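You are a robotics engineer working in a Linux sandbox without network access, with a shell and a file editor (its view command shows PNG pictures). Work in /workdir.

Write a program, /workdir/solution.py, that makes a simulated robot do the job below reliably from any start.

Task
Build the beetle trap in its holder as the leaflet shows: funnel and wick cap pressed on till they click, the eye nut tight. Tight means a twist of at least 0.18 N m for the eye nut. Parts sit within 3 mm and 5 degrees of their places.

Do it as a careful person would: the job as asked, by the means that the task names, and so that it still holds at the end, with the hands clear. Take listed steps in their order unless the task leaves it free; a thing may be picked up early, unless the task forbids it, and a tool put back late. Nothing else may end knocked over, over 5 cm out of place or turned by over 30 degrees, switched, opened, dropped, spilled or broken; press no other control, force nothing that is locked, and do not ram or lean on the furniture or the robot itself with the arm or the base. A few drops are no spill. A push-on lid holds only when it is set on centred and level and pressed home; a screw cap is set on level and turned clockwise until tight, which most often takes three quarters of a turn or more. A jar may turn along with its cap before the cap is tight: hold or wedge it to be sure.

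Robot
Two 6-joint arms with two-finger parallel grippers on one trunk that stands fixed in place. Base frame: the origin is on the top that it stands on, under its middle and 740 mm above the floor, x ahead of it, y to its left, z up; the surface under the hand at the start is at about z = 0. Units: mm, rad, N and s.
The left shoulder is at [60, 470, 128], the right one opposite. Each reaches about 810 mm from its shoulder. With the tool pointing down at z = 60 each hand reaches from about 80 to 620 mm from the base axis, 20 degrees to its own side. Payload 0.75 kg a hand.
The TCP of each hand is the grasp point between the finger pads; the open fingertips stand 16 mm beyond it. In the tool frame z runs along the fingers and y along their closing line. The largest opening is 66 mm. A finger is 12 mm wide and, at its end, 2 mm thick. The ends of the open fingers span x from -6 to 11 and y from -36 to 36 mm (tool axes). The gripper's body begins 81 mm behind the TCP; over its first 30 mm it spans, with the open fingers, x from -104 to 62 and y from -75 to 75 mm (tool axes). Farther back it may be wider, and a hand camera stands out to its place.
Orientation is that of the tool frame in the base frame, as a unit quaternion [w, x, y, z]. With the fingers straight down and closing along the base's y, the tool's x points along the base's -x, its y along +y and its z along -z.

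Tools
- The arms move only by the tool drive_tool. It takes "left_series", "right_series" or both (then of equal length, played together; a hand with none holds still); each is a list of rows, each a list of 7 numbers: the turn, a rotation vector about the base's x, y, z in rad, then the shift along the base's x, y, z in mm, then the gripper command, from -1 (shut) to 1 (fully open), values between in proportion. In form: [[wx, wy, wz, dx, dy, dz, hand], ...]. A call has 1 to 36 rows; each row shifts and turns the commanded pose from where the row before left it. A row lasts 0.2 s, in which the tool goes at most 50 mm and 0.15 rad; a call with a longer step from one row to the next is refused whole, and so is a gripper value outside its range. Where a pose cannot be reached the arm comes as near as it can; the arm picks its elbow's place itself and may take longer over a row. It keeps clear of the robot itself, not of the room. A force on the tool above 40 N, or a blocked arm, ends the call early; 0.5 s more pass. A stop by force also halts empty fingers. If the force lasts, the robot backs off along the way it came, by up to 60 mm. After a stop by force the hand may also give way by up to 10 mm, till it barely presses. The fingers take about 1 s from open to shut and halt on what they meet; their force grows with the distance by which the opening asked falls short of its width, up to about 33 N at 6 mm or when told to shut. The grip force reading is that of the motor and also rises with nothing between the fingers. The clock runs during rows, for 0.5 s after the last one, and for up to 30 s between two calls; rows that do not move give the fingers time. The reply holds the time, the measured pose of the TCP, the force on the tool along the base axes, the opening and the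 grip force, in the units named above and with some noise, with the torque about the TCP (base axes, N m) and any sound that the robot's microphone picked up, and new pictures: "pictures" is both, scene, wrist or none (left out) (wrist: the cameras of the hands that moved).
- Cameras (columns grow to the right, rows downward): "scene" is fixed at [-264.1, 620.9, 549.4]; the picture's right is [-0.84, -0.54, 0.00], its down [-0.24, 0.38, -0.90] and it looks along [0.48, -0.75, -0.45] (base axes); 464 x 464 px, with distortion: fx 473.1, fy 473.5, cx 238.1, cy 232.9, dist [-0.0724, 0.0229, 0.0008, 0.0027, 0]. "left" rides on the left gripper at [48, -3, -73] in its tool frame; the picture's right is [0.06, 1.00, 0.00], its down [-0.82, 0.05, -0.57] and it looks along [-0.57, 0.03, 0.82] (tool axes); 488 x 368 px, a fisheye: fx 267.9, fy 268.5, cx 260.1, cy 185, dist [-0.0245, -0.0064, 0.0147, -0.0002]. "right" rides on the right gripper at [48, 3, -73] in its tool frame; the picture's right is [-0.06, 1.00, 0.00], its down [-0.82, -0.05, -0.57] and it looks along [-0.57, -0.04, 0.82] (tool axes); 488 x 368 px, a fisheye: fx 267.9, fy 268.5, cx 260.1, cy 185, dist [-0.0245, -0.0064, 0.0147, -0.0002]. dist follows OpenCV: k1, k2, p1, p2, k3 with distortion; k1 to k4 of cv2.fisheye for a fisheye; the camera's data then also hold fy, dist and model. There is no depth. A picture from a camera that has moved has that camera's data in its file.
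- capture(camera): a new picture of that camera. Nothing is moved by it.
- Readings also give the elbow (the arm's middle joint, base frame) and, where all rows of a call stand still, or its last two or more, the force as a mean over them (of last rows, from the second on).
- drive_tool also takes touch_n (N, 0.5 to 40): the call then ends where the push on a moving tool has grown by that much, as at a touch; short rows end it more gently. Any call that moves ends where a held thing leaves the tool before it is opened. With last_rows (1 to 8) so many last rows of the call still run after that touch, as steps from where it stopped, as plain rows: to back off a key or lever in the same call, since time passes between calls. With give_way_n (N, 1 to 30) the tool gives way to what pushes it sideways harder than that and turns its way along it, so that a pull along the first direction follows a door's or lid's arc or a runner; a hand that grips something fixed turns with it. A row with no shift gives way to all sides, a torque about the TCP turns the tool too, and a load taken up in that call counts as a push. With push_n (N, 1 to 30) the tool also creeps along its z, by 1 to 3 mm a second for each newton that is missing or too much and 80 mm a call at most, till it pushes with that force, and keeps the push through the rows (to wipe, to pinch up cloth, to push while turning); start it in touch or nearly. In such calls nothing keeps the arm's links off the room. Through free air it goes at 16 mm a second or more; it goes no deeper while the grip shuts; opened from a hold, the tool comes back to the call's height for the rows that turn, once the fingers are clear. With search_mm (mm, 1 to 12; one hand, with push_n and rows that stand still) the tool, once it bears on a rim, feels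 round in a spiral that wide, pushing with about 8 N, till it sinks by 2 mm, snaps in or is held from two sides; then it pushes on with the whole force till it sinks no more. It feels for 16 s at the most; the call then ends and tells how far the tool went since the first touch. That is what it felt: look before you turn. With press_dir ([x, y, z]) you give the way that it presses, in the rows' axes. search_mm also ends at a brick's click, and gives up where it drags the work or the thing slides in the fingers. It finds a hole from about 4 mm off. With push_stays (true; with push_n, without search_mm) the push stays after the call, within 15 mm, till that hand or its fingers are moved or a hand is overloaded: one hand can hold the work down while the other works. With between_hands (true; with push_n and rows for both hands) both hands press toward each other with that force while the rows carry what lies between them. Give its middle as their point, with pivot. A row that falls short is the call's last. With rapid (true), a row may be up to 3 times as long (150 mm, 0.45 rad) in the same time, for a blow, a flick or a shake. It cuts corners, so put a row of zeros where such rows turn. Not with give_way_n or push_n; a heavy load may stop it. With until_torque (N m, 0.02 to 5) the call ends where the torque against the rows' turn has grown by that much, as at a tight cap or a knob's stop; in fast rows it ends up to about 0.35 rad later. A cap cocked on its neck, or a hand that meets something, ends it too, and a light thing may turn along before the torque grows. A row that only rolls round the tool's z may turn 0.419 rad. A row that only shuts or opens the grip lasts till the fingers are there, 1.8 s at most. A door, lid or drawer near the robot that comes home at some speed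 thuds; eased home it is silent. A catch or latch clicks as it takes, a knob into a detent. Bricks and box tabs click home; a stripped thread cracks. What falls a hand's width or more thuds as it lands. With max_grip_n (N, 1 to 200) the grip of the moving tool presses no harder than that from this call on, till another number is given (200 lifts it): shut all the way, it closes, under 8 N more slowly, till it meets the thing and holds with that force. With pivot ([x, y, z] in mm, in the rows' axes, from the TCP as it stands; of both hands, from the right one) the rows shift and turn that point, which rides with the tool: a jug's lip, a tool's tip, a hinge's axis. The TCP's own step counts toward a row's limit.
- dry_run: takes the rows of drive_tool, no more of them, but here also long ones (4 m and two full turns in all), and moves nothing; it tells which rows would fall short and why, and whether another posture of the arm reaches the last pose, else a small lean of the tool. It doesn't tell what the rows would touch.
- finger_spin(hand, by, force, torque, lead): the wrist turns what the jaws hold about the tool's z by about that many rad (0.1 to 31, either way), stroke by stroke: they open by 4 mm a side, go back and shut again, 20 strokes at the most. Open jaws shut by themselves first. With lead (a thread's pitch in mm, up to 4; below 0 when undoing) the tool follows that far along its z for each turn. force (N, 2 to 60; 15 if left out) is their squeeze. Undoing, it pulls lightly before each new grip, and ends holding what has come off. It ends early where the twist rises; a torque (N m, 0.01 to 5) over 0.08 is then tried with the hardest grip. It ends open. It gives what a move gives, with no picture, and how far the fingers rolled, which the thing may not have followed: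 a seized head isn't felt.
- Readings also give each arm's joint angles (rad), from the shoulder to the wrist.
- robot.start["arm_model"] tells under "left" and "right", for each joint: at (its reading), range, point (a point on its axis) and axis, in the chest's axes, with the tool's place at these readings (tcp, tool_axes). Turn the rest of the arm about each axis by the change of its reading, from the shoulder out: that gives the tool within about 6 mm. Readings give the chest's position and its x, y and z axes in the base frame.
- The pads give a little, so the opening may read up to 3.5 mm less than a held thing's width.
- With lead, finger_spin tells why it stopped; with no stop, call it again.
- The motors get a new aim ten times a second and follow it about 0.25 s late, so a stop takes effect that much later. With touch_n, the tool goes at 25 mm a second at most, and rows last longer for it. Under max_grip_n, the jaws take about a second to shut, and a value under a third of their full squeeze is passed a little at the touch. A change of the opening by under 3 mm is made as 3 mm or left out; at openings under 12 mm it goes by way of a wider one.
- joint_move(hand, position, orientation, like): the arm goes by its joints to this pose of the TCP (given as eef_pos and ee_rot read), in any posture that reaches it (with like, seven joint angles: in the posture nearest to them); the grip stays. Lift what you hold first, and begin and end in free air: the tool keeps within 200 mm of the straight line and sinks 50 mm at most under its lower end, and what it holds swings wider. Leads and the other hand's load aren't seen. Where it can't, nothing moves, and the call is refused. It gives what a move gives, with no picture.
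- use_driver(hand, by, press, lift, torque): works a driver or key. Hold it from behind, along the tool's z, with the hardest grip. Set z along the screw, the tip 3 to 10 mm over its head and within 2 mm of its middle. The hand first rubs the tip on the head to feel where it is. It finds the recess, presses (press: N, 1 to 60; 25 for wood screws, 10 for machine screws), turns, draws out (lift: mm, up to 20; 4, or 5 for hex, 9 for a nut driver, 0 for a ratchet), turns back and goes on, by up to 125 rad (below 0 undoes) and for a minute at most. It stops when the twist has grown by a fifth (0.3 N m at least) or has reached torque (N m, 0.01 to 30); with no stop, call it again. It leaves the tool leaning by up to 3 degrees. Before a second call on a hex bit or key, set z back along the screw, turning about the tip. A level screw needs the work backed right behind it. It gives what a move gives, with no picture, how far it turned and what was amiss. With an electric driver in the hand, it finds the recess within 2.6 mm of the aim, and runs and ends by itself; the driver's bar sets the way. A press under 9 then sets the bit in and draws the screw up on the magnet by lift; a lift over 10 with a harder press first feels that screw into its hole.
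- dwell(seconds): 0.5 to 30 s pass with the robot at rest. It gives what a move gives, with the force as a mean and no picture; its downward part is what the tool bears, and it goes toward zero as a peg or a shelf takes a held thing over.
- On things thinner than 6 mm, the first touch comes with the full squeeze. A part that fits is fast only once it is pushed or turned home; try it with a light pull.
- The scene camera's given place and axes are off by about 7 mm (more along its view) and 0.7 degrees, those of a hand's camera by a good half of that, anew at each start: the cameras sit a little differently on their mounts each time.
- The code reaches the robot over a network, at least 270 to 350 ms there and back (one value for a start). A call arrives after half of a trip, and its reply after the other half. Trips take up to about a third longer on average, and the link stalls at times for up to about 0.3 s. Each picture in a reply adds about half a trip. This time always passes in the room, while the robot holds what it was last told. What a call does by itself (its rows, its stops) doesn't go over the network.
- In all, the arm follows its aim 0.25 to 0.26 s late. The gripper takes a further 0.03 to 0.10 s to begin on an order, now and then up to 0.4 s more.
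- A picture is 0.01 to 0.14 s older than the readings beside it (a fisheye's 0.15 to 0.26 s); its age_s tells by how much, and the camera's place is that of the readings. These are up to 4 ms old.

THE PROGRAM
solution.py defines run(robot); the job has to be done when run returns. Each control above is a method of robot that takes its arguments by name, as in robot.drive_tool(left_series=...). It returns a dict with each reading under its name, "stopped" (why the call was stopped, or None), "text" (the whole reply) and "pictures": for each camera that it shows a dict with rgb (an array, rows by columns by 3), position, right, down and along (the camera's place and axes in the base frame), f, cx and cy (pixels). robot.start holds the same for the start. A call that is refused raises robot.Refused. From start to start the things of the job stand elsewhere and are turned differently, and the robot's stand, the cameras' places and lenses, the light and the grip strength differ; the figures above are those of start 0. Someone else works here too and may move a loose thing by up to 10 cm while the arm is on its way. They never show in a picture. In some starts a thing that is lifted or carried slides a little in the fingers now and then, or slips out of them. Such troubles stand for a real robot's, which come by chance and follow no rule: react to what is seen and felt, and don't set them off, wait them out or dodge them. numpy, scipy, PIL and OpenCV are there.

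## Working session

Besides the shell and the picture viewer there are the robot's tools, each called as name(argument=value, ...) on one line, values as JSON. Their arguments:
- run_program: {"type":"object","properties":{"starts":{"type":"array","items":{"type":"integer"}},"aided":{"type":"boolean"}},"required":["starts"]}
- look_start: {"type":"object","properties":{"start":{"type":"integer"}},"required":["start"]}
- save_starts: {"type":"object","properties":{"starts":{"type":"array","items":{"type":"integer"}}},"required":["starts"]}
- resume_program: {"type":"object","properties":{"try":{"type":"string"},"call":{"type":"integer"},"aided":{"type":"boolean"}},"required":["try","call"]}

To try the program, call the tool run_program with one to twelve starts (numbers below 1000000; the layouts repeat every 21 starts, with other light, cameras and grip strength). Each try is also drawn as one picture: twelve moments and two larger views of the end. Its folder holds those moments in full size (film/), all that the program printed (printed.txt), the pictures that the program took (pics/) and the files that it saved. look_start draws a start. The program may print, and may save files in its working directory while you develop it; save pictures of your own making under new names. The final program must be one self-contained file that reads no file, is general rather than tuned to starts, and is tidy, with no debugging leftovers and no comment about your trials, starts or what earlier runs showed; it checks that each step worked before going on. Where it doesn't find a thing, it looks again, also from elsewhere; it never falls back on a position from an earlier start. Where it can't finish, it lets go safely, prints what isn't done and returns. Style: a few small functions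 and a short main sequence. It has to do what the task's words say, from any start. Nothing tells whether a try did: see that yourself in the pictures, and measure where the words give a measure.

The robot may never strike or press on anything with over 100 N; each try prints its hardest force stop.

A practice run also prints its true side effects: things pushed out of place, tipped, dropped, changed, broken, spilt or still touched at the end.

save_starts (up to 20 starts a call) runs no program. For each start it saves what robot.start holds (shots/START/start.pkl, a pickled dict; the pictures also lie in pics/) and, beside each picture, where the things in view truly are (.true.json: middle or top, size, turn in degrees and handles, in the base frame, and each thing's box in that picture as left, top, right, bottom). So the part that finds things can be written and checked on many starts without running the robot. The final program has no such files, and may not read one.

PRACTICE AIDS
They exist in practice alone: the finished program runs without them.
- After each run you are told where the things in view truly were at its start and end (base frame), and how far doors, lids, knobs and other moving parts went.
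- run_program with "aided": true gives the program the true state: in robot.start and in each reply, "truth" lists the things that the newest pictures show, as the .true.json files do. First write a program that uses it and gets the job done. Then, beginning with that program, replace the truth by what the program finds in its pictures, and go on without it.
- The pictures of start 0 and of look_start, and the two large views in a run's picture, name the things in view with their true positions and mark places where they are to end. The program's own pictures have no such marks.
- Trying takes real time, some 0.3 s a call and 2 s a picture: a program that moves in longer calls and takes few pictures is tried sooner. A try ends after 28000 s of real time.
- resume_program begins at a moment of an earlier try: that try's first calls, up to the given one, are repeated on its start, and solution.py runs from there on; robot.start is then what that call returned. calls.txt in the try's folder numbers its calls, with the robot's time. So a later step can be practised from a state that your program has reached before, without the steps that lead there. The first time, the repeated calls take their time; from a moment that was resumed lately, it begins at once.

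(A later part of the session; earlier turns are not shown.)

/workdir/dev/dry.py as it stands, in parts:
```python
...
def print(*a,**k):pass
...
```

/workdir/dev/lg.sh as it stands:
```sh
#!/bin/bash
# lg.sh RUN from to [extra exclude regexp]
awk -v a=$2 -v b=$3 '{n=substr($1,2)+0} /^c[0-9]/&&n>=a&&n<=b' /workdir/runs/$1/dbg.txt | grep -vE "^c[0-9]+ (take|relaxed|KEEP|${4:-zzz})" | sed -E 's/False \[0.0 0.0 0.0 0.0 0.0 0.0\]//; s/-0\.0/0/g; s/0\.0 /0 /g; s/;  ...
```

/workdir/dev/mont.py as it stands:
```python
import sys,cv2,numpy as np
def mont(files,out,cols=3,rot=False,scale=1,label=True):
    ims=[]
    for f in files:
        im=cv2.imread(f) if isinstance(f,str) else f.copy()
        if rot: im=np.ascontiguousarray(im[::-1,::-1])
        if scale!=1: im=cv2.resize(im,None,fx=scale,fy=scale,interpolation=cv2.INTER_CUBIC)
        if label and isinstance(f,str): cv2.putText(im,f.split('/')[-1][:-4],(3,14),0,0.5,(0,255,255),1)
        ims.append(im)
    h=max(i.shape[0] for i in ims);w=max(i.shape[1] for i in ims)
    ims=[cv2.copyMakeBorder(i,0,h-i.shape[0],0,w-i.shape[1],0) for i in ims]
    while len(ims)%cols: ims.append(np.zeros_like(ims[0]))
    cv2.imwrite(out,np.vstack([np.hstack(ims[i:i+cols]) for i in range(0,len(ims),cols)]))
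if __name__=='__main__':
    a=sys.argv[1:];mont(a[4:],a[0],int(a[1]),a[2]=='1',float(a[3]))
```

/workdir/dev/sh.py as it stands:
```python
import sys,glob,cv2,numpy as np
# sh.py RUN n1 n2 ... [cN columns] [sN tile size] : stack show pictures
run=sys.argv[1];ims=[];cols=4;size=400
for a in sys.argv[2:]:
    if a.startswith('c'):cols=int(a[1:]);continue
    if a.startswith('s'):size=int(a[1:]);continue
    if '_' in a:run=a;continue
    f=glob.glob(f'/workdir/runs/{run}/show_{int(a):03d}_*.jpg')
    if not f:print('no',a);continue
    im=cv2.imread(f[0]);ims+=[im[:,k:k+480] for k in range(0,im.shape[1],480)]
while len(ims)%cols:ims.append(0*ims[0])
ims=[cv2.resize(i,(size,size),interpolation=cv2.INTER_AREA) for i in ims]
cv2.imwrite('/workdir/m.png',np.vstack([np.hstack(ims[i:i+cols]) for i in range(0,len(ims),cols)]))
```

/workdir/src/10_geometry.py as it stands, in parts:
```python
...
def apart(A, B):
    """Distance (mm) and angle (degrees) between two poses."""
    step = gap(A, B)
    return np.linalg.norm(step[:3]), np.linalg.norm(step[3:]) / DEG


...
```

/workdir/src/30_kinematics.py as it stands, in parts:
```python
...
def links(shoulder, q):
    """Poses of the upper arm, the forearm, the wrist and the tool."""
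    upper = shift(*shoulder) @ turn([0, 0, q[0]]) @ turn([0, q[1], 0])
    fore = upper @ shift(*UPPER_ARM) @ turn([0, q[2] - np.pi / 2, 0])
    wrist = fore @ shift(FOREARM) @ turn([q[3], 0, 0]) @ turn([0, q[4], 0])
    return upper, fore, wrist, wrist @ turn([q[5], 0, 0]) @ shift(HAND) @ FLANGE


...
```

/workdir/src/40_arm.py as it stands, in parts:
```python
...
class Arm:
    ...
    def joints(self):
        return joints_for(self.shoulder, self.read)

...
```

```bash
cd /workdir && dev/lg.sh 037_start28 455 560 "measured|find |moves" | cut -c1-140| head -50; python dev/sh.py 037_start28 13 41 42 43 c4 s360
```

```text
c467 #41 sight fin 1 73 47 [-3.5 -1.7 -2.9 -0.3 0.6 -0.6] E<-6 -0 -1 t-0 y-1> E<-7 1 -2 t-1 y-1> 0s
c468 follow [11.5 0 36.6] [-37.8 -45.7 -46.8 1.8 1.7 0.1]
c470 follow [9.5 0 36.6] [-70.6 -84.8 -66.2 8.6 1.4 -2.9]
c471 STOPPED stopped in row 21 (right hand): the force on the tool passed its limit at 40 N 
c471 follow [7.5 0 36.6] [-79.6 -84.0 -74.2 11.7 1.7 -3.3]
c473 follow [0.5 0 18.0] [2.7 -3.5 6.9 0.2 -0.5 -0.2]
c474 follow [0 0 13.0] [6.4 -1.0 10.4 1.1 -1.3 0]
c475 STOPPED stopped in row 9 (right hand): the force on the tool passed its limit at 40 N 
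c475 follow [0 0 9.5] [9.2 -1.2 13.3 1.3 -1.8 -0.5]
c476 follow [0 0 1.0] [10.8 -0.5 21.2 1.8 -2.4 -0.5]
c477 press 4 [10.4 -0.7 22.2 2.1 -2.5 -0.3] [9.1 10.8 25.1]
c480 SOUND heard: pop
c483 EVENT funnel truly off by [171.1 62.4 -95.2] tilt 53
c483 #42 sight fin 1 57 4 [9.8 0.8 -5.7 -0.9 -13.4 -0.9] E<-7 -1 6 t-0 y0> E<-170 -63 95 t-51 y0> 2s
c491 #43 sight fin 1 57 5 [9.9 0.1 -11.3 -0.2 -14.2 -0.2] E<-5 -1 1 t0 y-1> E<-170 -59 94 t-50 y0> 3s
c491 TROUBLE the fin 1 does not show as it should in the hand
c502 #44 sight fin 1 63 4 [10.4 0.6 -13.9 0.2 -14.0 0.8] E<-4 -1 -1 t-0 y-0> E<-168 -62 96 t-52 y0> 2s
c502 TROUBLE the fin 1 does not show as it should in the hand
c513 #45 sight fin 1 63 5 [11.6 1.5 -12.5 0.2 -14.2 0.2] E<-4 -0 1 t-0 y-1> E<-172 -63 97 t-52 y0> 1s
c513 TROUBLE the fin 1 does not show as it should in the hand
c515 over table fin 1 right [404.8 -199.3 -0.5]
c518 #46 watch_hold fin 1 24 [0.4 0.9 0.4 -0.1 0.1 -0.4] E<-16 -2 13 t-6 y-1> 0s
c521 set down [4.6 -0.4 8.4 0.5 -1.5 0.0]
c525 #47 recheck fin 1 30 [-0.9 0.4 0 0.5 0.1 0.9] E<-61 -8 15 t-50 y0> 0s
c525 TROUBLE the fin 1 is not where it was
```

View /workdir/m.png

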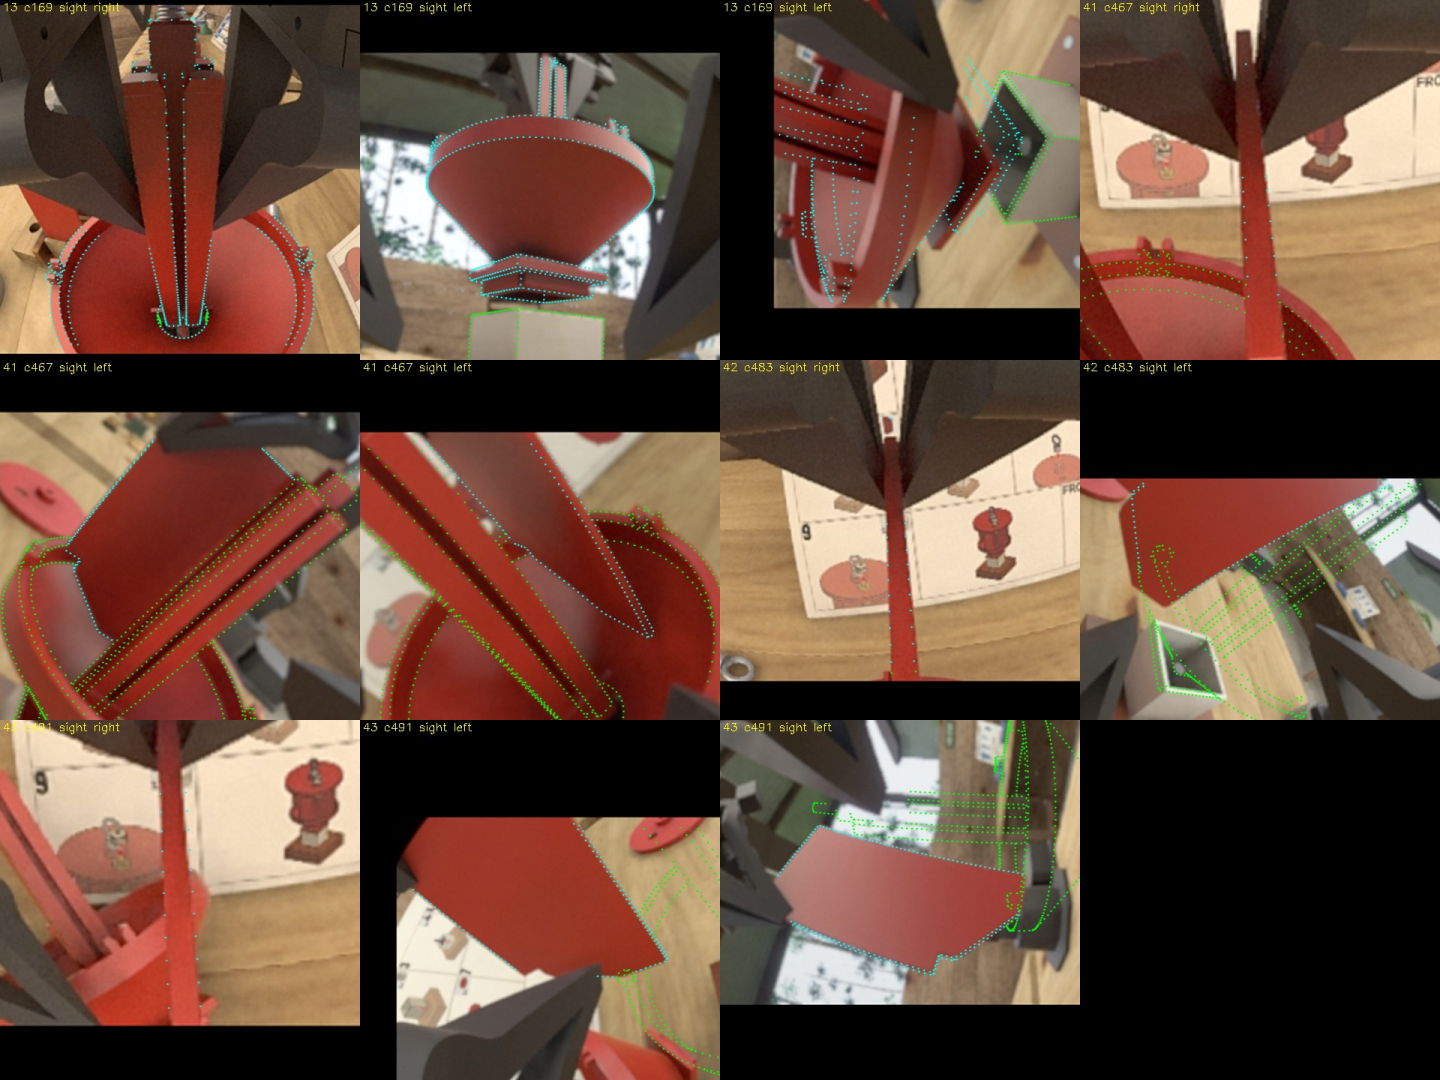

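```bash
cd /workdir && cat > dev/jt.py <<'E'
import sys,numpy as np
np.set_printoptions(precision=1,suppress=True,linewidth=200)
J=np.loadtxt(f'runs/{sys.argv[1]}/joints.txt')
for r in J:
    if int(sys.argv[2])<=r[0]<=int(sys.argv[3]) and (len(sys.argv)<5 or r[1]==int(sys.argv[4])):print(r[:5].astype(int),'goal',np.degrees(r[23:29]),'got',np.degrees(r[35:41]))
E
python dev/jt.py 037_start28 456 476 1
```

```text
[459   1   1  40   1] goal [ 63.5  30.9  38.9 -24.9  95.4  56.7] got [ 67.6  17.6  71.6 -27.9  80.6  68.5]
[460   1   1  18   1] goal [ 63.5  29.8  42.9 -24.8  92.7  57.7] got [ 64.   19.2  67.1 -23.9  81.8  60.1]
[468   1   1  30   1] goal [ 62.6  33.5  36.5 -24.1  96.3  56. ] got [ 62.7  14.7  75.1 -21.9  76.8  62.9]
[470   1   1  38   1] goal [ 62.8  33.1  37.2 -24.1  96.1  56.3] got [ 62.6  -0.7  99.6 -21.   63.3  70.4]
[471   1   0  71   1] goal [ 63.1  -3.6 104.9 -20.2  58.7  72.6] got [ 63.1  -3.6 104.9 -20.2  58.7  72.6]
[472   1   1  12   1] goal [ 63.7  30.4  43.9 -24.1  92.5  58.4] got [ 63.4  30.1  44.4 -24.6  92.5  57. ]
[473   1   1   7   1] goal [ 65.1  27.8  50.3 -26.5  88.4  61. ] got [ 64.9  27.1  50.  -26.9  88.8  60.7]
[474   1   1   7   1] goal [ 65.2  27.4  51.8 -26.5  87.3  61.5] got [ 64.9  26.3  51.9 -27.2  86.6  61.3]
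[475   1   0   8   1] goal [ 64.8  26.1  52.5 -27.6  86.1  61.9] got [ 64.8  26.1  52.5 -27.6  86.1  61.9]
[476   1   1  12   1] goal [ 65.2  26.8  55.2 -26.6  84.8  62.5] got [ 64.8  25.3  54.  -27.9  84.7  62.4]
```

```bash
cd /workdir && python dev/jt.py 037_start28 440 459 1; sed -n 455,460p runs/037_start28/calls.txt; grep -c REACH runs/037*/dbg.txt; python - <<'E'
import numpy as np,glob
np.set_printoptions(precision=1,suppress=True,linewidth=200)
for f in sorted(glob.glob('runs/037*/joints.txt')):
    for r in np.loadtxt(f):
        if abs(r[23:29]-r[35:41]).max()>.06:print(f[14:16],r[:5].astype(int),'goal',np.degrees(r[23:29]),'got',np.degrees(r[35:41]))
E
```

```text
[445   1   1   4   0] goal [ 54.6 -14.4 112.4  32.1  56.9 102.8] got [ 54.5 -15.5 113.3  31.4  57.3 103.3]
[446   1   1   5   0] goal [ 50.6 -18.6 110.9  31.   64.  103.3] got [ 50.4 -20.3 111.8  29.8  64.5 104. ]
[448   1   1  28   0] goal [ 97.6   6.6  82.  -61.2  66.5  23.7] got [105.7   6.   97.9 -69.6  69.   41. ]
[451   1   1  14   0] goal [ 92.6  11.3  79.3 -60.4  61.7  23. ] got [ 92.6   5.9  87.9 -66.6  57.8  26.9]
[452   1   1   5   0] goal [ 90.9  12.9  78.8 -60.4  59.8  22.9] got [ 90.1  10.9  81.3 -61.7  56.7  23.7]
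[453   1   1   2   0] goal [ 90.2  13.7  78.5 -60.4  58.9  22.8] got [ 89.7  13.4  79.1 -59.5  57.3  22. ]
[459   1   1  40   1] goal [ 63.5  30.9  38.9 -24.9  95.4  56.7] got [ 67.6  17.6  71.6 -27.9  80.6  68.5]
455 1533.4 s drive_tool
456 1535.3 s drive_tool
457 1537.4 s drive_tool
458 1545.6 s drive_tool
459 1547.5 s drive_tool
460 1552.2 s drive_tool
runs/037_start21/dbg.txt:0
runs/037_start22/dbg.txt:0
runs/037_start23/dbg.txt:0
runs/037_start24/dbg.txt:1
runs/037_start25/dbg.txt:2
runs/037_start26/dbg.txt:0
runs/037_start27/dbg.txt:0
runs/037_start28/dbg.txt:0
runs/037_start30/dbg.txt:0
runs/037_start31/dbg.txt:0
23 [589   0   1  35   0] goal [ 30. -45. 120. -30.  85.  85.] got [ 26.1 -44.2 119.9 -27.5  83.   81.6]
23 [645   0   1  35   0] goal [ 30. -45. 120. -30.  85.  85.] got [ 26.4 -44.5 120.2 -27.7  82.9  82. ]
24 [509   1   1  21   0] goal [  32.2   55.3   46.2   56.9   96.6 -103.3] got [  31.8   52.6   49.8   56.8   94.8 -103.7]
24 [518   1   1  59   1] goal [ 64.7 -18.7 109.9  -5.   25.3  14.8] got [ 66.2 -18.4 108.5 -11.1  27.9  20.4]
24 [537   1   1   4   1] goal [ 63.9 -17.5 121.3 -28.9   5.4  48.1] got [ 64.2 -17.1 121.4 -33.1   5.6  52.4]
24 [539   1   1   5   1] goal [ 63.9 -18.3 118.2 -16.6   9.1  35.7] got [ 63.8 -19.1 117.5 -12.    9.4  31.8]
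24 [540   1   1  22   1] goal [ 64.8 -19.1 116.8 -12.7  15.   16.9] got [ 64.1 -19.3 117.   -6.4  14.   10.3]
24 [575   1   1  36   0] goal [ 25.3   1.1 126.   62.1  34.8  89.6] got [ 26.4  -2.1 124.2  50.3  36.4 103.2]
24 [597   1   1  27   0] goal [  85.  -40.  115.  -40.   95. -110.] got [  83.8  -38.4  109.9  -37.7   99.6 -112.6]
24 [599   1   1  19   0] goal [ 25. -20. 110. -40.  85. -75.] got [ 22.9 -20.9 106.7 -36.5  87.8 -79.9]
24 [602   1   1  24   0] goal [-30. -30. 115.  40.  95.  65.] got [-29.4 -31.1 111.4  37.8  96.7  69. ]
24 [604   1   1  14   0] goal [-40. -45. 125.  15.  60. 145.] got [-39.2 -43.1 120.1  11.9  65.5 147.8]
24 [607   1   1  38   0] goal [ 55.  25.  45.  35. 100.  85.] got [ 55.7  24.8  40.8  32.4 102.5  88.5]
24 [609   1   1  25   0] goal [ 80. -30. 115. -35. 100.  95.] got [ 83.2 -30.8 112.9 -37.7 103.8  95.8]
24 [611   1   1  13   0] goal [ 65. -40. 115.  35.  85.  50.] got [ 67.9 -41.3 112.7  31.8  84.5  56. ]
24 [619   1   1  25   0] goal [ 56.9 -20.9 130.5 -17.6  31.9 144.5] got [ 59.3 -22.7 128.1 -21.4  38.9 149.1]
24 [623   1   1  19   0] goal [  20.4    6.3   93.7   22.    68.  -138.7] got [  19.7    7.    89.8   22.3   74.7 -137.7]
24 [633   1   1  30   1] goal [ 28.3 -23.5 119.5  73.1  48.6 116. ] got [ 28.7 -24.  114.6  63.9  51.  126.1]
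24 [642   1   1  32   1] goal [ 45.5  13.2 135.7 115.   41.8  35. ] got [ 46.2   8.4 139.9 118.3  33.4  33.2]
24 [663   1   1  27   0] goal [  85.  -40.  115.  -40.   95. -110.] got [  83.8  -38.2  110.   -37.6   99.4 -112.6]
24 [665   1   1  19   0] goal [ 25. -20. 110. -40.  85. -75.] got [ 23.3 -20.7 106.2 -36.7  88.1 -79.8]
24 [668   1   1  24   0] goal [-30. -30. 115.  40.  95.  65.] got [-29.3 -31.1 111.3  37.7  96.9  69. ]
24 [670   1   1  14   0] goal [-40. -45. 125.  15.  60. 145.] got [-38.8 -43.  120.   11.5  65.3 148.2]
24 [673   1   1  38   0] goal [ 55.  25.  45.  35. 100.  85.] got [ 55.8  25.5  39.6  32.6 102.8  89.1]
24 [675   1   1  26   0] goal [ 80. -30. 115. -35. 100.  95.] got [ 83.2 -30.5 112.5 -37.5 103.8  95.7]
24 [677   1   1  13   0] goal [ 65. -40. 115.  35.  85.  50.] got [ 68.1 -41.2 112.4  31.7  84.4  56.3]
24 [683   1   1  19   0] goal [ 41.  -19.9 122.8  22.5  65.4  12.2] got [ 41.8 -23.4 122.6  21.6  65.7  15. ]
24 [685   1   1  28   0] goal [  32.8    3.8   97.    24.1   73.7 -154.2] got [  32.6    4.3   92.8   23.8   80.4 -152.3]
25 [386   0   1  21   0] goal [-41.4  43.4  54.6 -73.2  74.5 141.7] got [-41.4  41.5  58.8 -73.9  73.7 142.4]
25 [458   1   1   2   1] goal [ 66.9  52.7  11.6  14.4  94.6 -19.4] got [ 66.9  50.3  16.7  14.5  91.8 -20.3]
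25 [459   1   1  35   1] goal [ 72.1  54.1  11.6  -2.  113.4 -13.2] got [ 72.   51.2  16.9  -1.8 110.8 -12.8]
25 [521   1   1  22   0] goal [ 34.8 -55.7 134.   -6.5  78.6  87.3] got [ 38.6 -55.4 132.7  -9.2  80.4  90.6]
28 [100   0   1   6   1] goal [-62.6  35.3  69.8  -9.7  62.1  32.4] got [-62.3  35.1  71.3 -11.3  58.4  34. ]
28 [116   0   1  29   0] goal [  0. -40. 115.   0.  95.   0.] got [  1.9 -39.7 122.2  -0.9  88.6   2.7]
28 [130   0   1  28   0] goal [-34.6  33.5  85.2 -69.2  77.8 117.3] got [-33.9  37.8  85.  -68.1  76.9 121.1]
28 [151   0   1  38   0] goal [-42.1  53.1  50.2 -62.3  99.  -69.6] got [-41.2  55.9  52.5 -62.1  97.1 -64.2]
28 [153   0   1  34   0] goal [  0. -40. 115.   0.  95.   0.] got [  1.6 -40.1 122.6  -1.2  88.4   2. ]
28 [165   0   1  28   0] goal [-34.7  32.9  86.1 -69.6  77.1 117.4] got [-34.1  37.4  85.6 -68.9  76.5 121. ]
28 [168   0   1  55   0] goal [ -42.6   23.7   81.5  -51.7   68.6 -158.5] got [ -41.    25.9   85.5  -52.9   64.2 -152.5]
28 [182   0   1  16   0] goal [ -34.    30.5  111.6 -104.1   75.1 -123.7] got [ -33.6   34.5  110.9 -104.7   76.  -119. ]
28 [185   0   1  47   0] goal [-35.9  49.1  55.7 -63.   95.8 110.4] got [-35.4  53.4  54.5 -61.5  95.2 113.1]
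28 [202   0   1  53   0] goal [ -42.4   43.1   47.8  -48.8   94.1 -155.4] got [ -40.6   43.7   53.6  -47.8   89.4 -149.7]
28 [211   0   1   3   0] goal [ -42.6   43.8   46.6  -48.8   95.  -155.2] got [ -41.6   44.7   51.9  -46.4   91.9 -152.5]
28 [216   0   1  18   0] goal [ -42.4   28.5   73.6  -50.6   75.6 -156.7] got [ -41.2   29.8   77.7  -51.5   72.  -151.1]
28 [219   0   1  43   0] goal [-32.6  38.1  99.2 -89.8  85.4  46.9] got [-32.3  42.3  96.6 -90.   87.6  48.7]
28 [228   0   1  22   0] goal [  0. -40. 115.   0.  95.   0.] got [  1.6 -40.1 122.4  -1.   88.8   2. ]
28 [232   0   1  26   0] goal [-35.8  24.4 101.3 -77.2  65.6 121. ] got [-35.   29.6 100.8 -77.6  65.3 125.9]
28 [235   0   1  52   0] goal [ -42.3   30.6   70.   -50.1   78.6 -156.1] got [ -41.1   32.7   74.   -50.3   74.5 -150.7]
28 [244   0   1   9   0] goal [ -42.6   43.7   46.7  -48.8   94.9 -155.1] got [ -41.1   44.9   52.5  -45.9   91.  -150.1]
28 [250   0   1  14   0] goal [ -42.4   28.4   73.7  -50.6   75.4 -156.8] got [ -41.5   29.7   76.6  -51.7   72.  -152. ]
28 [252   0   1  14   0] goal [ -33.4   32.6  106.9 -100.    77.2 -126.7] got [ -32.6   37.8  105.5 -100.4   77.7 -122.4]
28 [261   0   1  24   0] goal [  0. -40. 115.   0.  95.   0.] got [  0.8 -39.9 122.5  -0.8  88.3   1.5]
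28 [265   0   1  25   0] goal [-36.9  20.2 108.5 -82.8  59.5 123.3] got [-36.   25.8 108.2 -83.9  59.6 128.8]
28 [268   0   1  50   0] goal [ -42.3   32.8   66.3  -49.8   81.4 -155.7] got [ -41.5   34.4   70.   -49.9   77.8 -150. ]
28 [272   1   1  73   1] goal [  48.6    5.8  122.4  112.8   46.8 -137. ] got [  48.3    8.8  120.8  113.    53.3 -139.8]
28 [278   1   1   6   1] goal [  48.5   10.8  125.   111.1   45.5 -141.2] got [  49.     7.8  123.2  114.9   47.6 -141.9]
28 [279   1   1   6   1] goal [  48.5   11.4  125.3  110.2   44.8 -141.1] got [  49.     7.9  123.1  114.7   47.5 -142.1]
28 [282   0   1  17   0] goal [ -34.    30.4  111.6 -104.1   75.1 -123.7] got [ -33.    35.6  110.4 -104.2   75.9 -119.5]
28 [292   0   1  61   0] goal [-88.7  34.2  63.8  47.5  88.6   9.8] got [-88.1  35.   67.9  47.5  85.1   6.4]
28 [299   0   1   5   0] goal [-93.7  33.8  42.9  46.6 108.3  23.1] got [-93.7  32.2  47.1  45.5 107.1  21.4]
28 [300   0   1   5   0] goal [-93.6  35.6  34.2  48.  113.5  28.8] got [-93.6  32.2  42.   45.8 111.4  25.1]
28 [302   0   1  52   0] goal [  0. -40. 115.   0.  95.   0.] got [  1.9 -39.9 122.1  -0.9  88.6   2.6]
28 [303   1   1  24   1] goal [  19.4    9.9  126.6   61.6   98.1 -141.4] got [  19.9   11.3  134.6   60.    93.6 -150. ]
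28 [310   1   1  35   0] goal [  60.6  -25.5  122.8   -9.2   66.2 -163. ] got [  68.4  -29.   131.7  -12.5   63.4 -154.2]
28 [320   1   1  29   0] goal [  0. -40. 115.   0.  95.   0.] got [ -8.  -48.6 125.1   2.5  93.5  -9.1]
28 [321   0   1  12   0] goal [-25. -25. 110. -35.  95. -35.] got [-23.2 -24.2 115.8 -35.2  91.2 -29.2]
28 [323   0   1  16   0] goal [ -25.  -15.  105.  -35.   65. -120.] got [ -24.5  -14.2  110.5  -37.3   60.  -114.7]
28 [325   0   1  14   0] goal [ -45.   10.   75.  -35.   80. -150.] got [ -44.3    9.9   81.9  -35.4   74.3 -145.4]
28 [328   0   1  43   0] goal [-70.  10.  70.  35.  85.  80.] got [-69.   10.2  77.3  35.4  79.6  76.8]
28 [330   0   1  27   0] goal [  0. -40. 115.   0.  95.   0.] got [  1.3 -39.7 122.   -0.9  88.6   2.2]
28 [331   1   1  32   0] goal [  70.   10.   75.  -30.   75. -125.] got [  74.5    6.4   85.8  -32.1   72.8 -118.3]
28 [333   1   1  18   0] goal [ 25. -20. 110. -40.  85. -75.] got [ 25.8 -26.4 120.7 -39.2  83.  -73.4]
28 [335   1   1  13   0] goal [  0. -40. 115.   0.  95.   0.] got [ -7.6 -48.1 124.    2.3  93.6  -8.9]
28 [336   0   1  31   0] goal [-59.   21.   57.8 -18.7  65.7 145.2] got [-58.3  20.4  66.2 -19.1  59.  148.5]
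28 [339   0   1  38   0] goal [-71.4   7.9  78.4 -20.1  58.6 -84. ] got [-70.    7.9  86.3 -23.5  51.9 -78.1]
28 [341   0   1  27   0] goal [  0. -40. 115.   0.  95.   0.] got [  1.6 -40.  122.3  -1.1  88.5   2.2]
28 [343   1   1  51   0] goal [ 123.1  -14.1  103.3  -43.4   98.1 -142.3] got [ 129.8  -10.8  106.7  -42.2   99.  -134.1]
28 [346   1   1  43   0] goal [109.4 -27.7 105.  -20.1 101.7  94.5] got [120.2 -28.4 112.  -20.4  98.6 105.2]
28 [349   1   1  39   0] goal [   6.6  -17.1   96.5    9.9  102.4 -106.3] got [   5.6  -24.   108.5    9.8   98.7 -109.3]
28 [351   1   1  18   0] goal [ 54.6 -33.4 132.9  -2.7  70.7 -14.6] got [ 61.8 -37.9 141.7  -3.1  66.7  -8.6]
28 [359   1   1  32   1] goal [ 54.4   1.7  99.3  31.2  43.8 124.3] got [ 59.   -2.5 109.9  29.9  35.5 125.5]
28 [362   0   1  25   0] goal [-37.2  19.2 110.3 -84.3  58.  123.9] got [-36.3  24.5 110.2 -85.3  58.2 129.7]
28 [365   0   1  50   0] goal [ -42.2   31.2   69.   -50.1   79.3 -156. ] got [ -42.    32.9   72.6  -51.    75.3 -151.5]
28 [367   1   1  31   1] goal [ 51.7   0.9 109.1  55.8  35.1  98.5] got [ 51.3   2.  108.7  59.2  36.4  94.2]
28 [374   0   1  16   0] goal [ -33.1   33.5  105.2  -98.7   78.  -127.8] got [ -32.6   38.4  103.9  -98.9   77.9 -123.7]
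28 [377   1   1  33   1] goal [ 46.2   4.3 123.2 108.9  48.4  46.4] got [ 45.6   6.7 121.6 108.5  57.5  43.1]
28 [380   0   1  44   0] goal [-35.8  47.3  59.1 -63.5  93.6 111. ] got [-35.2  51.6  58.1 -62.3  92.8 114.3]
28 [382   0   1  11   0] goal [-33.8  33.3  92.2 -76.4  78.4  77.1] got [-33.4  38.6  91.4 -76.3  78.7  81.5]
28 [384   1   1  28   1] goal [ 47.4   4.8 121.8 106.8  45.4  48.3] got [ 47.4   4.9 122.  111.2  45.7  45.7]
28 [398   0   1  10   0] goal [-36.4  54.7  44.6 -62.7 101.2 107.1] got [-36.1  58.3  43.5 -61.3 100.7 109.9]
28 [405   1   1   6   1] goal [ 47.8   8.6 125.5 107.9  44.6  44. ] got [ 47.9   7.6 123.4 112.2  47.2  43. ]
28 [413   1   1  21   0] goal [  0. -40. 115.   0.  95.   0.] got [ -8.6 -52.9 133.6  -1.2  88.7 -10.3]
28 [415   0   1  45   0] goal [-80.2   5.8  89.1   3.   83.4 -68.5] got [-78.5   6.7  95.5   2.   76.3 -66.4]
28 [424   0   1  38   1] goal [ -19.4  -12.9  120.2 -100.1   60.5  -30.2] got [ -19.    -9.   125.  -104.6   62.9  -20.4]
28 [425   1   1  32   0] goal [  42.1   20.9   82.1   89.8   55.5 -143.8] got [  44.1   16.5  105.2  106.6   54.9 -170.3]
28 [428   1   1  13   0] goal [  46.5   26.5   74.1   90.    51.4 -141.6] got [  46.7   19.    84.9   94.9   45.3 -147.8]
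28 [429   1   1   5   0] goal [  48.1   28.7   70.6   89.4   49.8 -140.2] got [  47.8   25.5   77.    89.7   46.3 -142.4]
28 [430   1   1   4   0] goal [  48.8   29.8   68.9   89.1   49.  -139.4] got [  48.4   27.2   74.    88.6   48.  -140.7]
28 [436   1   1  52   1] goal [ 54.   -5.   94.3  29.4  61.6 109.2] got [ 57.6 -11.  113.5  32.5  51.6 102.6]
28 [437   0   1  28   0] goal [-86.2  -0.7  99.3  30.4  42.  -32.9] got [-84.2   0.7 105.   31.   35.5 -33.8]
28 [447   0   1  33   1] goal [-44.9   1.5 106.7 -87.5  57.5 -32.2] got [-44.1   4.8 110.8 -92.1  58.7 -22.9]
28 [448   1   1  28   0] goal [ 97.6   6.6  82.  -61.2  66.5  23.7] got [105.7   6.   97.9 -69.6  69.   41. ]
28 [451   1   1  14   0] goal [ 92.6  11.3  79.3 -60.4  61.7  23. ] got [ 92.6   5.9  87.9 -66.6  57.8  26.9]
28 [459   1   1  40   1] goal [ 63.5  30.9  38.9 -24.9  95.4  56.7] got [ 67.6  17.6  71.6 -27.9  80.6  68.5]
28 [460   1   1  18   1] goal [ 63.5  29.8  42.9 -24.8  92.7  57.7] got [ 64.   19.2  67.1 -23.9  81.8  60.1]
28 [462   0   1  13   0] goal [-36.    9.2 113.3 -99.6  59.3 -97. ] got [ -35.5   12.5  115.  -102.4   59.9  -90.5]
28 [466   0   1  40   0] goal [-88.   13.5  88.8  62.6  63.5 125.7] got [-87.   15.3  94.3  66.3  60.  119.3]
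28 [468   1   1  30   1] goal [ 62.6  33.5  36.5 -24.1  96.3  56. ] got [ 62.7  14.7  75.1 -21.9  76.8  62.9]
28 [470   1   1  38   1] goal [ 62.8  33.1  37.2 -24.1  96.1  56.3] got [ 62.6  -0.7  99.6 -21.   63.3  70.4]
28 [482   0   1  54   0] goal [ -37.4   30.9   84.1  -84.9   79.2 -105.5] got [ -36.3   34.2   85.6  -85.1   78.8 -100.5]
28 [488   0   1  17   0] goal [-50.8   7.4 106.3 -73.4  30.  -56.5] got [-49.3   9.7 109.9 -84.7  29.9 -43. ]
28 [490   0   1  27   0] goal [ -30.3   32.5   84.   -88.4   85.  -150.5] got [ -29.2   35.7   85.4  -87.8   84.9 -146.1]
28 [494   0   1  28   0] goal [  0. -40. 115.   0.  95.   0.] got [  2.3 -39.8 121.4  -1.2  89.1   2.5]
28 [498   0   1  24   0] goal [-49.3   8.5 104.7 -72.9  34.1 -54.9] got [-47.4  11.7 108.3 -82.7  34.5 -41.7]
28 [501   0   1  45   0] goal [ -30.8   44.4   62.1  -84.2   95.9 -159.7] got [ -30.1   47.2   63.6  -82.7   95.3 -155.3]
28 [505   0   1  32   0] goal [  0. -40. 115.   0.  95.   0.] got [  2.4 -39.5 121.4  -1.   89.    2.4]
28 [509   0   1  24   0] goal [-48.2   9.5 103.3 -72.4  37.3 -53.8] got [-46.5  12.8 106.6 -80.7  37.3 -42.7]
28 [512   0   1  44   0] goal [-31.8  33.   70.8 -72.6  85.3 152.4] got [-30.7  35.8  72.5 -71.9  84.7 156.6]
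28 [516   0   1  29   0] goal [  0. -40. 115.   0.  95.   0.] got [  2.5 -39.  121.1  -1.   88.8   3.1]
28 [524   1   1  34   0] goal [  46.1    6.8   94.2  -19.5   61.6 -138. ] got [  46.3    7.1   91.7  -19.5   65.6 -137.5]
28 [529   0   1  11   0] goal [-25. -25. 110. -35.  95. -35.] got [-22.8 -24.3 115.5 -34.8  91.6 -29.4]
28 [531   0   1  16   0] goal [ -25.  -15.  105.  -35.   65. -120.] got [ -23.6  -14.2  110.2  -37.6   60.5 -114.7]
28 [533   0   1  14   0] goal [ -45.   10.   75.  -35.   80. -150.] got [ -43.7    9.6   81.8  -35.4   75.2 -145.4]
28 [536   0   1  48   0] goal [-105.  -40.  120.   35.   75.  145.] got [-103.3  -42.2  128.1   36.    69.5  142.6]
28 [538   0   1  23   0] goal [-70.  10.  70.  35.  85.  80.] got [-68.8   9.2  77.8  35.4  79.3  77.7]
28 [540   0   1  34   0] goal [ 30. -45. 120. -30.  85.  85.] got [ 29.  -44.3 126.2 -29.2  79.4  87.6]
28 [542   0   1  15   0] goal [  0. -40. 115.   0.  95.   0.] got [  2.7 -39.8 120.9  -1.   89.5   2.6]
28 [557   0   1  31   0] goal [-53.3  27.8  57.6  -9.2  55.9 130.1] got [-52.3  27.9  64.4  -9.6  49.8 131.9]
28 [560   0   1  51   0] goal [ -76.    32.1   52.    17.8   60.6 -145.1] got [ -75.    30.6   61.5   18.4   52.5 -146.3]
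28 [563   0   1  37   0] goal [  0. -40. 115.   0.  95.   0.] got [  1.8 -39.3 121.4  -0.8  88.6   2. ]
28 [571   0   1  11   0] goal [-25. -25. 110. -35.  95. -35.] got [-22.4 -24.  115.4 -35.1  91.7 -28.9]
28 [573   0   1  16   0] goal [ -25.  -15.  105.  -35.   65. -120.] got [ -23.9  -14.3  110.1  -37.3   60.6 -114.9]
28 [575   0   1  14   0] goal [ -45.   10.   75.  -35.   80. -150.] got [ -43.8    9.6   81.8  -35.4   74.9 -145.1]
28 [578   0   1  48   0] goal [-105.  -40.  120.   35.   75.  145.] got [-102.9  -42.3  128.1   35.8   69.3  143. ]
28 [580   0   1  23   0] goal [-70.  10.  70.  35.  85.  80.] got [-69.    9.3  77.8  35.4  79.3  77.7]
28 [582   0   1  34   0] goal [ 30. -45. 120. -30.  85.  85.] got [ 29.1 -44.1 126.3 -29.2  79.2  88. ]
28 [584   0   1  15   0] goal [  0. -40. 115.   0.  95.   0.] got [  3.1 -39.6 121.1  -1.5  89.1   3. ]
28 [592   1   1  14   0] goal [-40. -45. 125.  15.  60. 145.] got [-37.7 -44.7 123.   11.8  61.7 149.1]
28 [599   0   1  32   0] goal [-51.6  29.7  54.4 -12.7  58.  135.8] got [-50.6  30.   60.6 -13.2  52.6 138.1]
28 [602   0   1  40   0] goal [-46.8  21.9  75.3 -45.8  51.9 -83.1] got [-45.7  23.6  80.7 -50.7  48.2 -75.3]
28 [604   0   1  24   0] goal [ -74.5   29.3   56.7   14.9   57.3 -140.3] got [ -73.3   28.1   65.7   15.6   49.6 -141.2]
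28 [607   0   1  49   0] goal [  0. -40. 115.   0.  95.   0.] got [  2.7 -39.2 121.2  -1.1  88.9   2.5]
28 [615   0   1  11   0] goal [-25. -25. 110. -35.  95. -35.] got [-22.8 -24.2 115.6 -35.   91.4 -29.3]
28 [617   0   1  16   0] goal [ -25.  -15.  105.  -35.   65. -120.] got [ -23.7  -14.4  110.   -37.5   60.8 -114.7]
28 [619   0   1  14   0] goal [ -45.   10.   75.  -35.   80. -150.] got [ -43.7    9.6   81.8  -35.3   75.1 -145.5]
28 [622   0   1  48   0] goal [-105.  -40.  120.   35.   75.  145.] got [-102.7  -42.4  128.    35.6   69.3  143. ]
28 [624   0   1  23   0] goal [-70.  10.  70.  35.  85.  80.] got [-68.8   9.4  77.3  35.3  80.1  77.7]
28 [626   0   1  34   0] goal [ 30. -45. 120. -30.  85.  85.] got [ 28.7 -44.4 126.2 -29.1  79.3  87.5]
28 [628   0   1  15   0] goal [  0. -40. 115.   0.  95.   0.] got [  3.1 -39.6 121.   -1.4  89.3   2.8]
28 [636   1   1  14   0] goal [-40. -45. 125.  15.  60. 145.] got [-37.5 -44.8 123.1  11.4  61.5 149.3]
28 [643   0   1  31   0] goal [-52.4  28.7  56.1 -11.   56.9 133. ] got [-51.4  28.9  62.6 -11.5  51.3 135. ]
28 [646   0   1  38   0] goal [-47.7  20.7  77.1 -45.   49.6 -84.9] got [-46.6  22.3  81.9 -49.7  46.1 -77.3]
28 [648   0   1  26   0] goal [ -75.3   30.6   54.5   16.4   58.9 -142.7] got [ -73.9   29.5   64.1   17.6   50.9 -144.2]
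28 [651   0   1  39   0] goal [  0. -40. 115.   0.  95.   0.] got [  2.5 -39.4 121.1  -1.1  88.9   2.6]
30 [1 0 1 7 0] goal [-63.5  45.1  11.2  -0.1 124.5 -63.5] got [-63.6  42.8  16.7   0.1 121.5 -63.5]
30 [498   1   1   6   0] goal [ 54.7  15.9  45.3   1.4 118.8 -64.8] got [ 54.8  17.6  41.7   1.5 121.7 -65.1]
30 [504   1   1   6   0] goal [ 54.7  15.9  45.3   1.4 118.8 -64.8] got [ 54.7  17.9  41.3   1.2 121.9 -64.9]
31 [522   1   1  29   0] goal [  60.2   31.1   34.8    2.7  112.1 -129.5] got [  60.3   35.8   25.1    2.6  119.5 -129.6]
```

```bash
cd /workdir && grep -h "STOPPED" runs/03*/dbg.txt runs/02*/dbg.txt | cut -d' ' -f3- | sed -E 's/[0-9]+/N/g' | sort | uniq -c | sort -rn | head -6 | cut -c1-330; grep -h REACH runs/037*/dbg.txt | cut -c1-200; dev/lg.sh 037_start28 80 115 "measured" | cut -c1-130; grep -h -i -m3 "search\|first touch" runs/032_start21/dbg.txt | cut -c1-600
```

```text
     20 stopped in row N (right hand): the torque grew by the amount asked; the commanded pose is now the measured one
      5 stopped in row N (right hand): the held thing left the tool; the commanded pose is now the measured one
      5 stopped in row N (right hand): the force on the tool passed its limit at N N (the readings are from after the stop); the commanded pose is now the measured one
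      3 stopped in row N (right hand): the force on the tool changed by as much as was asked; the commanded pose now lies on the row's line, as far along as the tool got
      3 stopped in row N (left hand): it sank and bears again, or is held from two sides; the commanded pose is now the measured one
      2 stopped in row N (left hand): the force on the tool changed by as much as was asked; the commanded pose now lies on the row's line, as far along as the tool got
c532 REACH an: row 6 (row 6: the arm can't take that pose from this posture; short by 3.0 mm and 0.035 rad)
c339 REACH n: row 25 (row 25: the arm can't take that pose from this posture; short by 22.0 mm and 0.052 rad)
c457 REACH an: row 23 (row 23: the arm is stretched; short by 8.0 mm and 0.0 rad)
c80 grip jar 53.00 54.00 17.20
c90 #5 sight jar 78 74 [0.1 2.1 1.0 0.5 0.3 -0.2] E<-4 2 0 t-0 y-1>  0s
c91 follow [0 0 37.0] [-0.2 -0.7 -1.4 0.2 -0.1 -0.1]
c92 follow [0 0 34.0] [-0.3 0 -0.6 0.1 0.1 0]
c93 follow [0 0 31.0] [-0.1 1.0 0 -0.3 0.1 0.0]
c94 follow [0 0 21.0] [-0.1 0.6 4.8 0 0 -0.1]
c96 sought [-1.3 0.1 -1.0 0.7 0.2 -1.1]
c99 #6 sight jar 72 71 [1.0 0.5 1.2 0.4 0 1.4] E<-3 2 -1 t1 y-1>  0s
c100 press 4 [-5.6 -1.3 -9.3 -0.1 1.9 -0.3] [-2.2 -0.9 21.5]
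c105 EVENT jar truly off by [4.5 4.5 15.5] tilt 0
c107 #7 check jar 26 63 [0.3 5.4 1.7 1.1 -0.1 0.3] E<-4 1 -14 t2 y-1>  1s
c115 #8 check jar 78 71 [0.2 1.3 12.6 2.3 -0.6 0.0] E<-4 2 -1 t0 y-1>  2s
c115 CHECKPOINT jar t=384 real=798 cpu=215
c115 moves strainer ('right', 0)
c74 TRY search [2.0 0.0]
c119 TRY search [-2.0 -2.0]
c164 TRY search [0.0 3.0]
```

```bash
cd /workdir && export OMP_NUM_THREADS=1 OPENBLAS_NUM_THREADS=1 && cat > dev/st.py <<'E'
"""st.py RUN : attempts per part, troubles"""
import sys,glob,re,collections
for f in sorted(glob.glob(f'/workdir/runs/{sys.argv[1]}_*/dbg.txt')):
    out=[];n=collections.Counter()
    for l in open(f):
        w=l.split()
        if len(w)<2:continue
        if w[1][0]=='#' and w[2] in('sight','check'):n[w[2][0]]+=1
        if w[1] in('sought','twist','TROUBLE'):n[{'sought':'k','twist':'w','TROUBLE':'T'}[w[1]]]+=1
        if w[1]=='CHECKPOINT':
            x=''.join(f'{k}{v}' for k,v in n.items() if v>1 or k in 'kT')
            if x:out.append(w[2]+':'+x)
            n.clear()
    print(f.split('start')[1].split('/')[0],*out,'| rest',dict(n) or '')
E
python dev/st.py 037; cat > /tmp/t5.py <<'E'
exec(open('/workdir/dev/lib.py').read())
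E=[]
for s in (21,22,26,27,30,31):
    for r in np.loadtxt(f'runs/037_start{s}/joints.txt'):
        if r[3]>12 and r[2] and abs(r[23:28]-r[5:10]).max()>.3:E.append(apart(links(np.zeros(3),r[23:29])[3],links(np.zeros(3),r[35:41])[3]))
print(len(E),np.percentile(E,[50,90,99,100],axis=0).T)
E
python /tmp/t5.py
```

```text
21 fin3:s3c2 | rest {'s': 3, 'c': 3, 'w': 10, 'T': 7}
22 nut:c2w10 | rest 
23 roof:s2T1 nut:s3c2w10 | rest {'s': 5, 'T': 7}
24 nut:s3c2w10 | rest {'s': 6, 'T': 7}
25 strainer:s25T2 funnel:T1 | rest {'s': 2, 'c': 2, 'T': 7}
26 nut:c2w10 | rest 
27 fin2:T1 nut:c2w10 | rest 
28 jar:T1s2k1c2 funnel:s18k6T4 | rest {'s': 5, 'T': 7}
30 | rest {'s': 1, 'c': 1, 'w': 10, 'T': 7}
31 nut:c2w12T3 | rest {'s': 1, 'c': 2, 'T': 7}
526 [[ 3.4   6.32  9.56 11.43]
 [ 0.66  1.01  1.57  1.91]]
```

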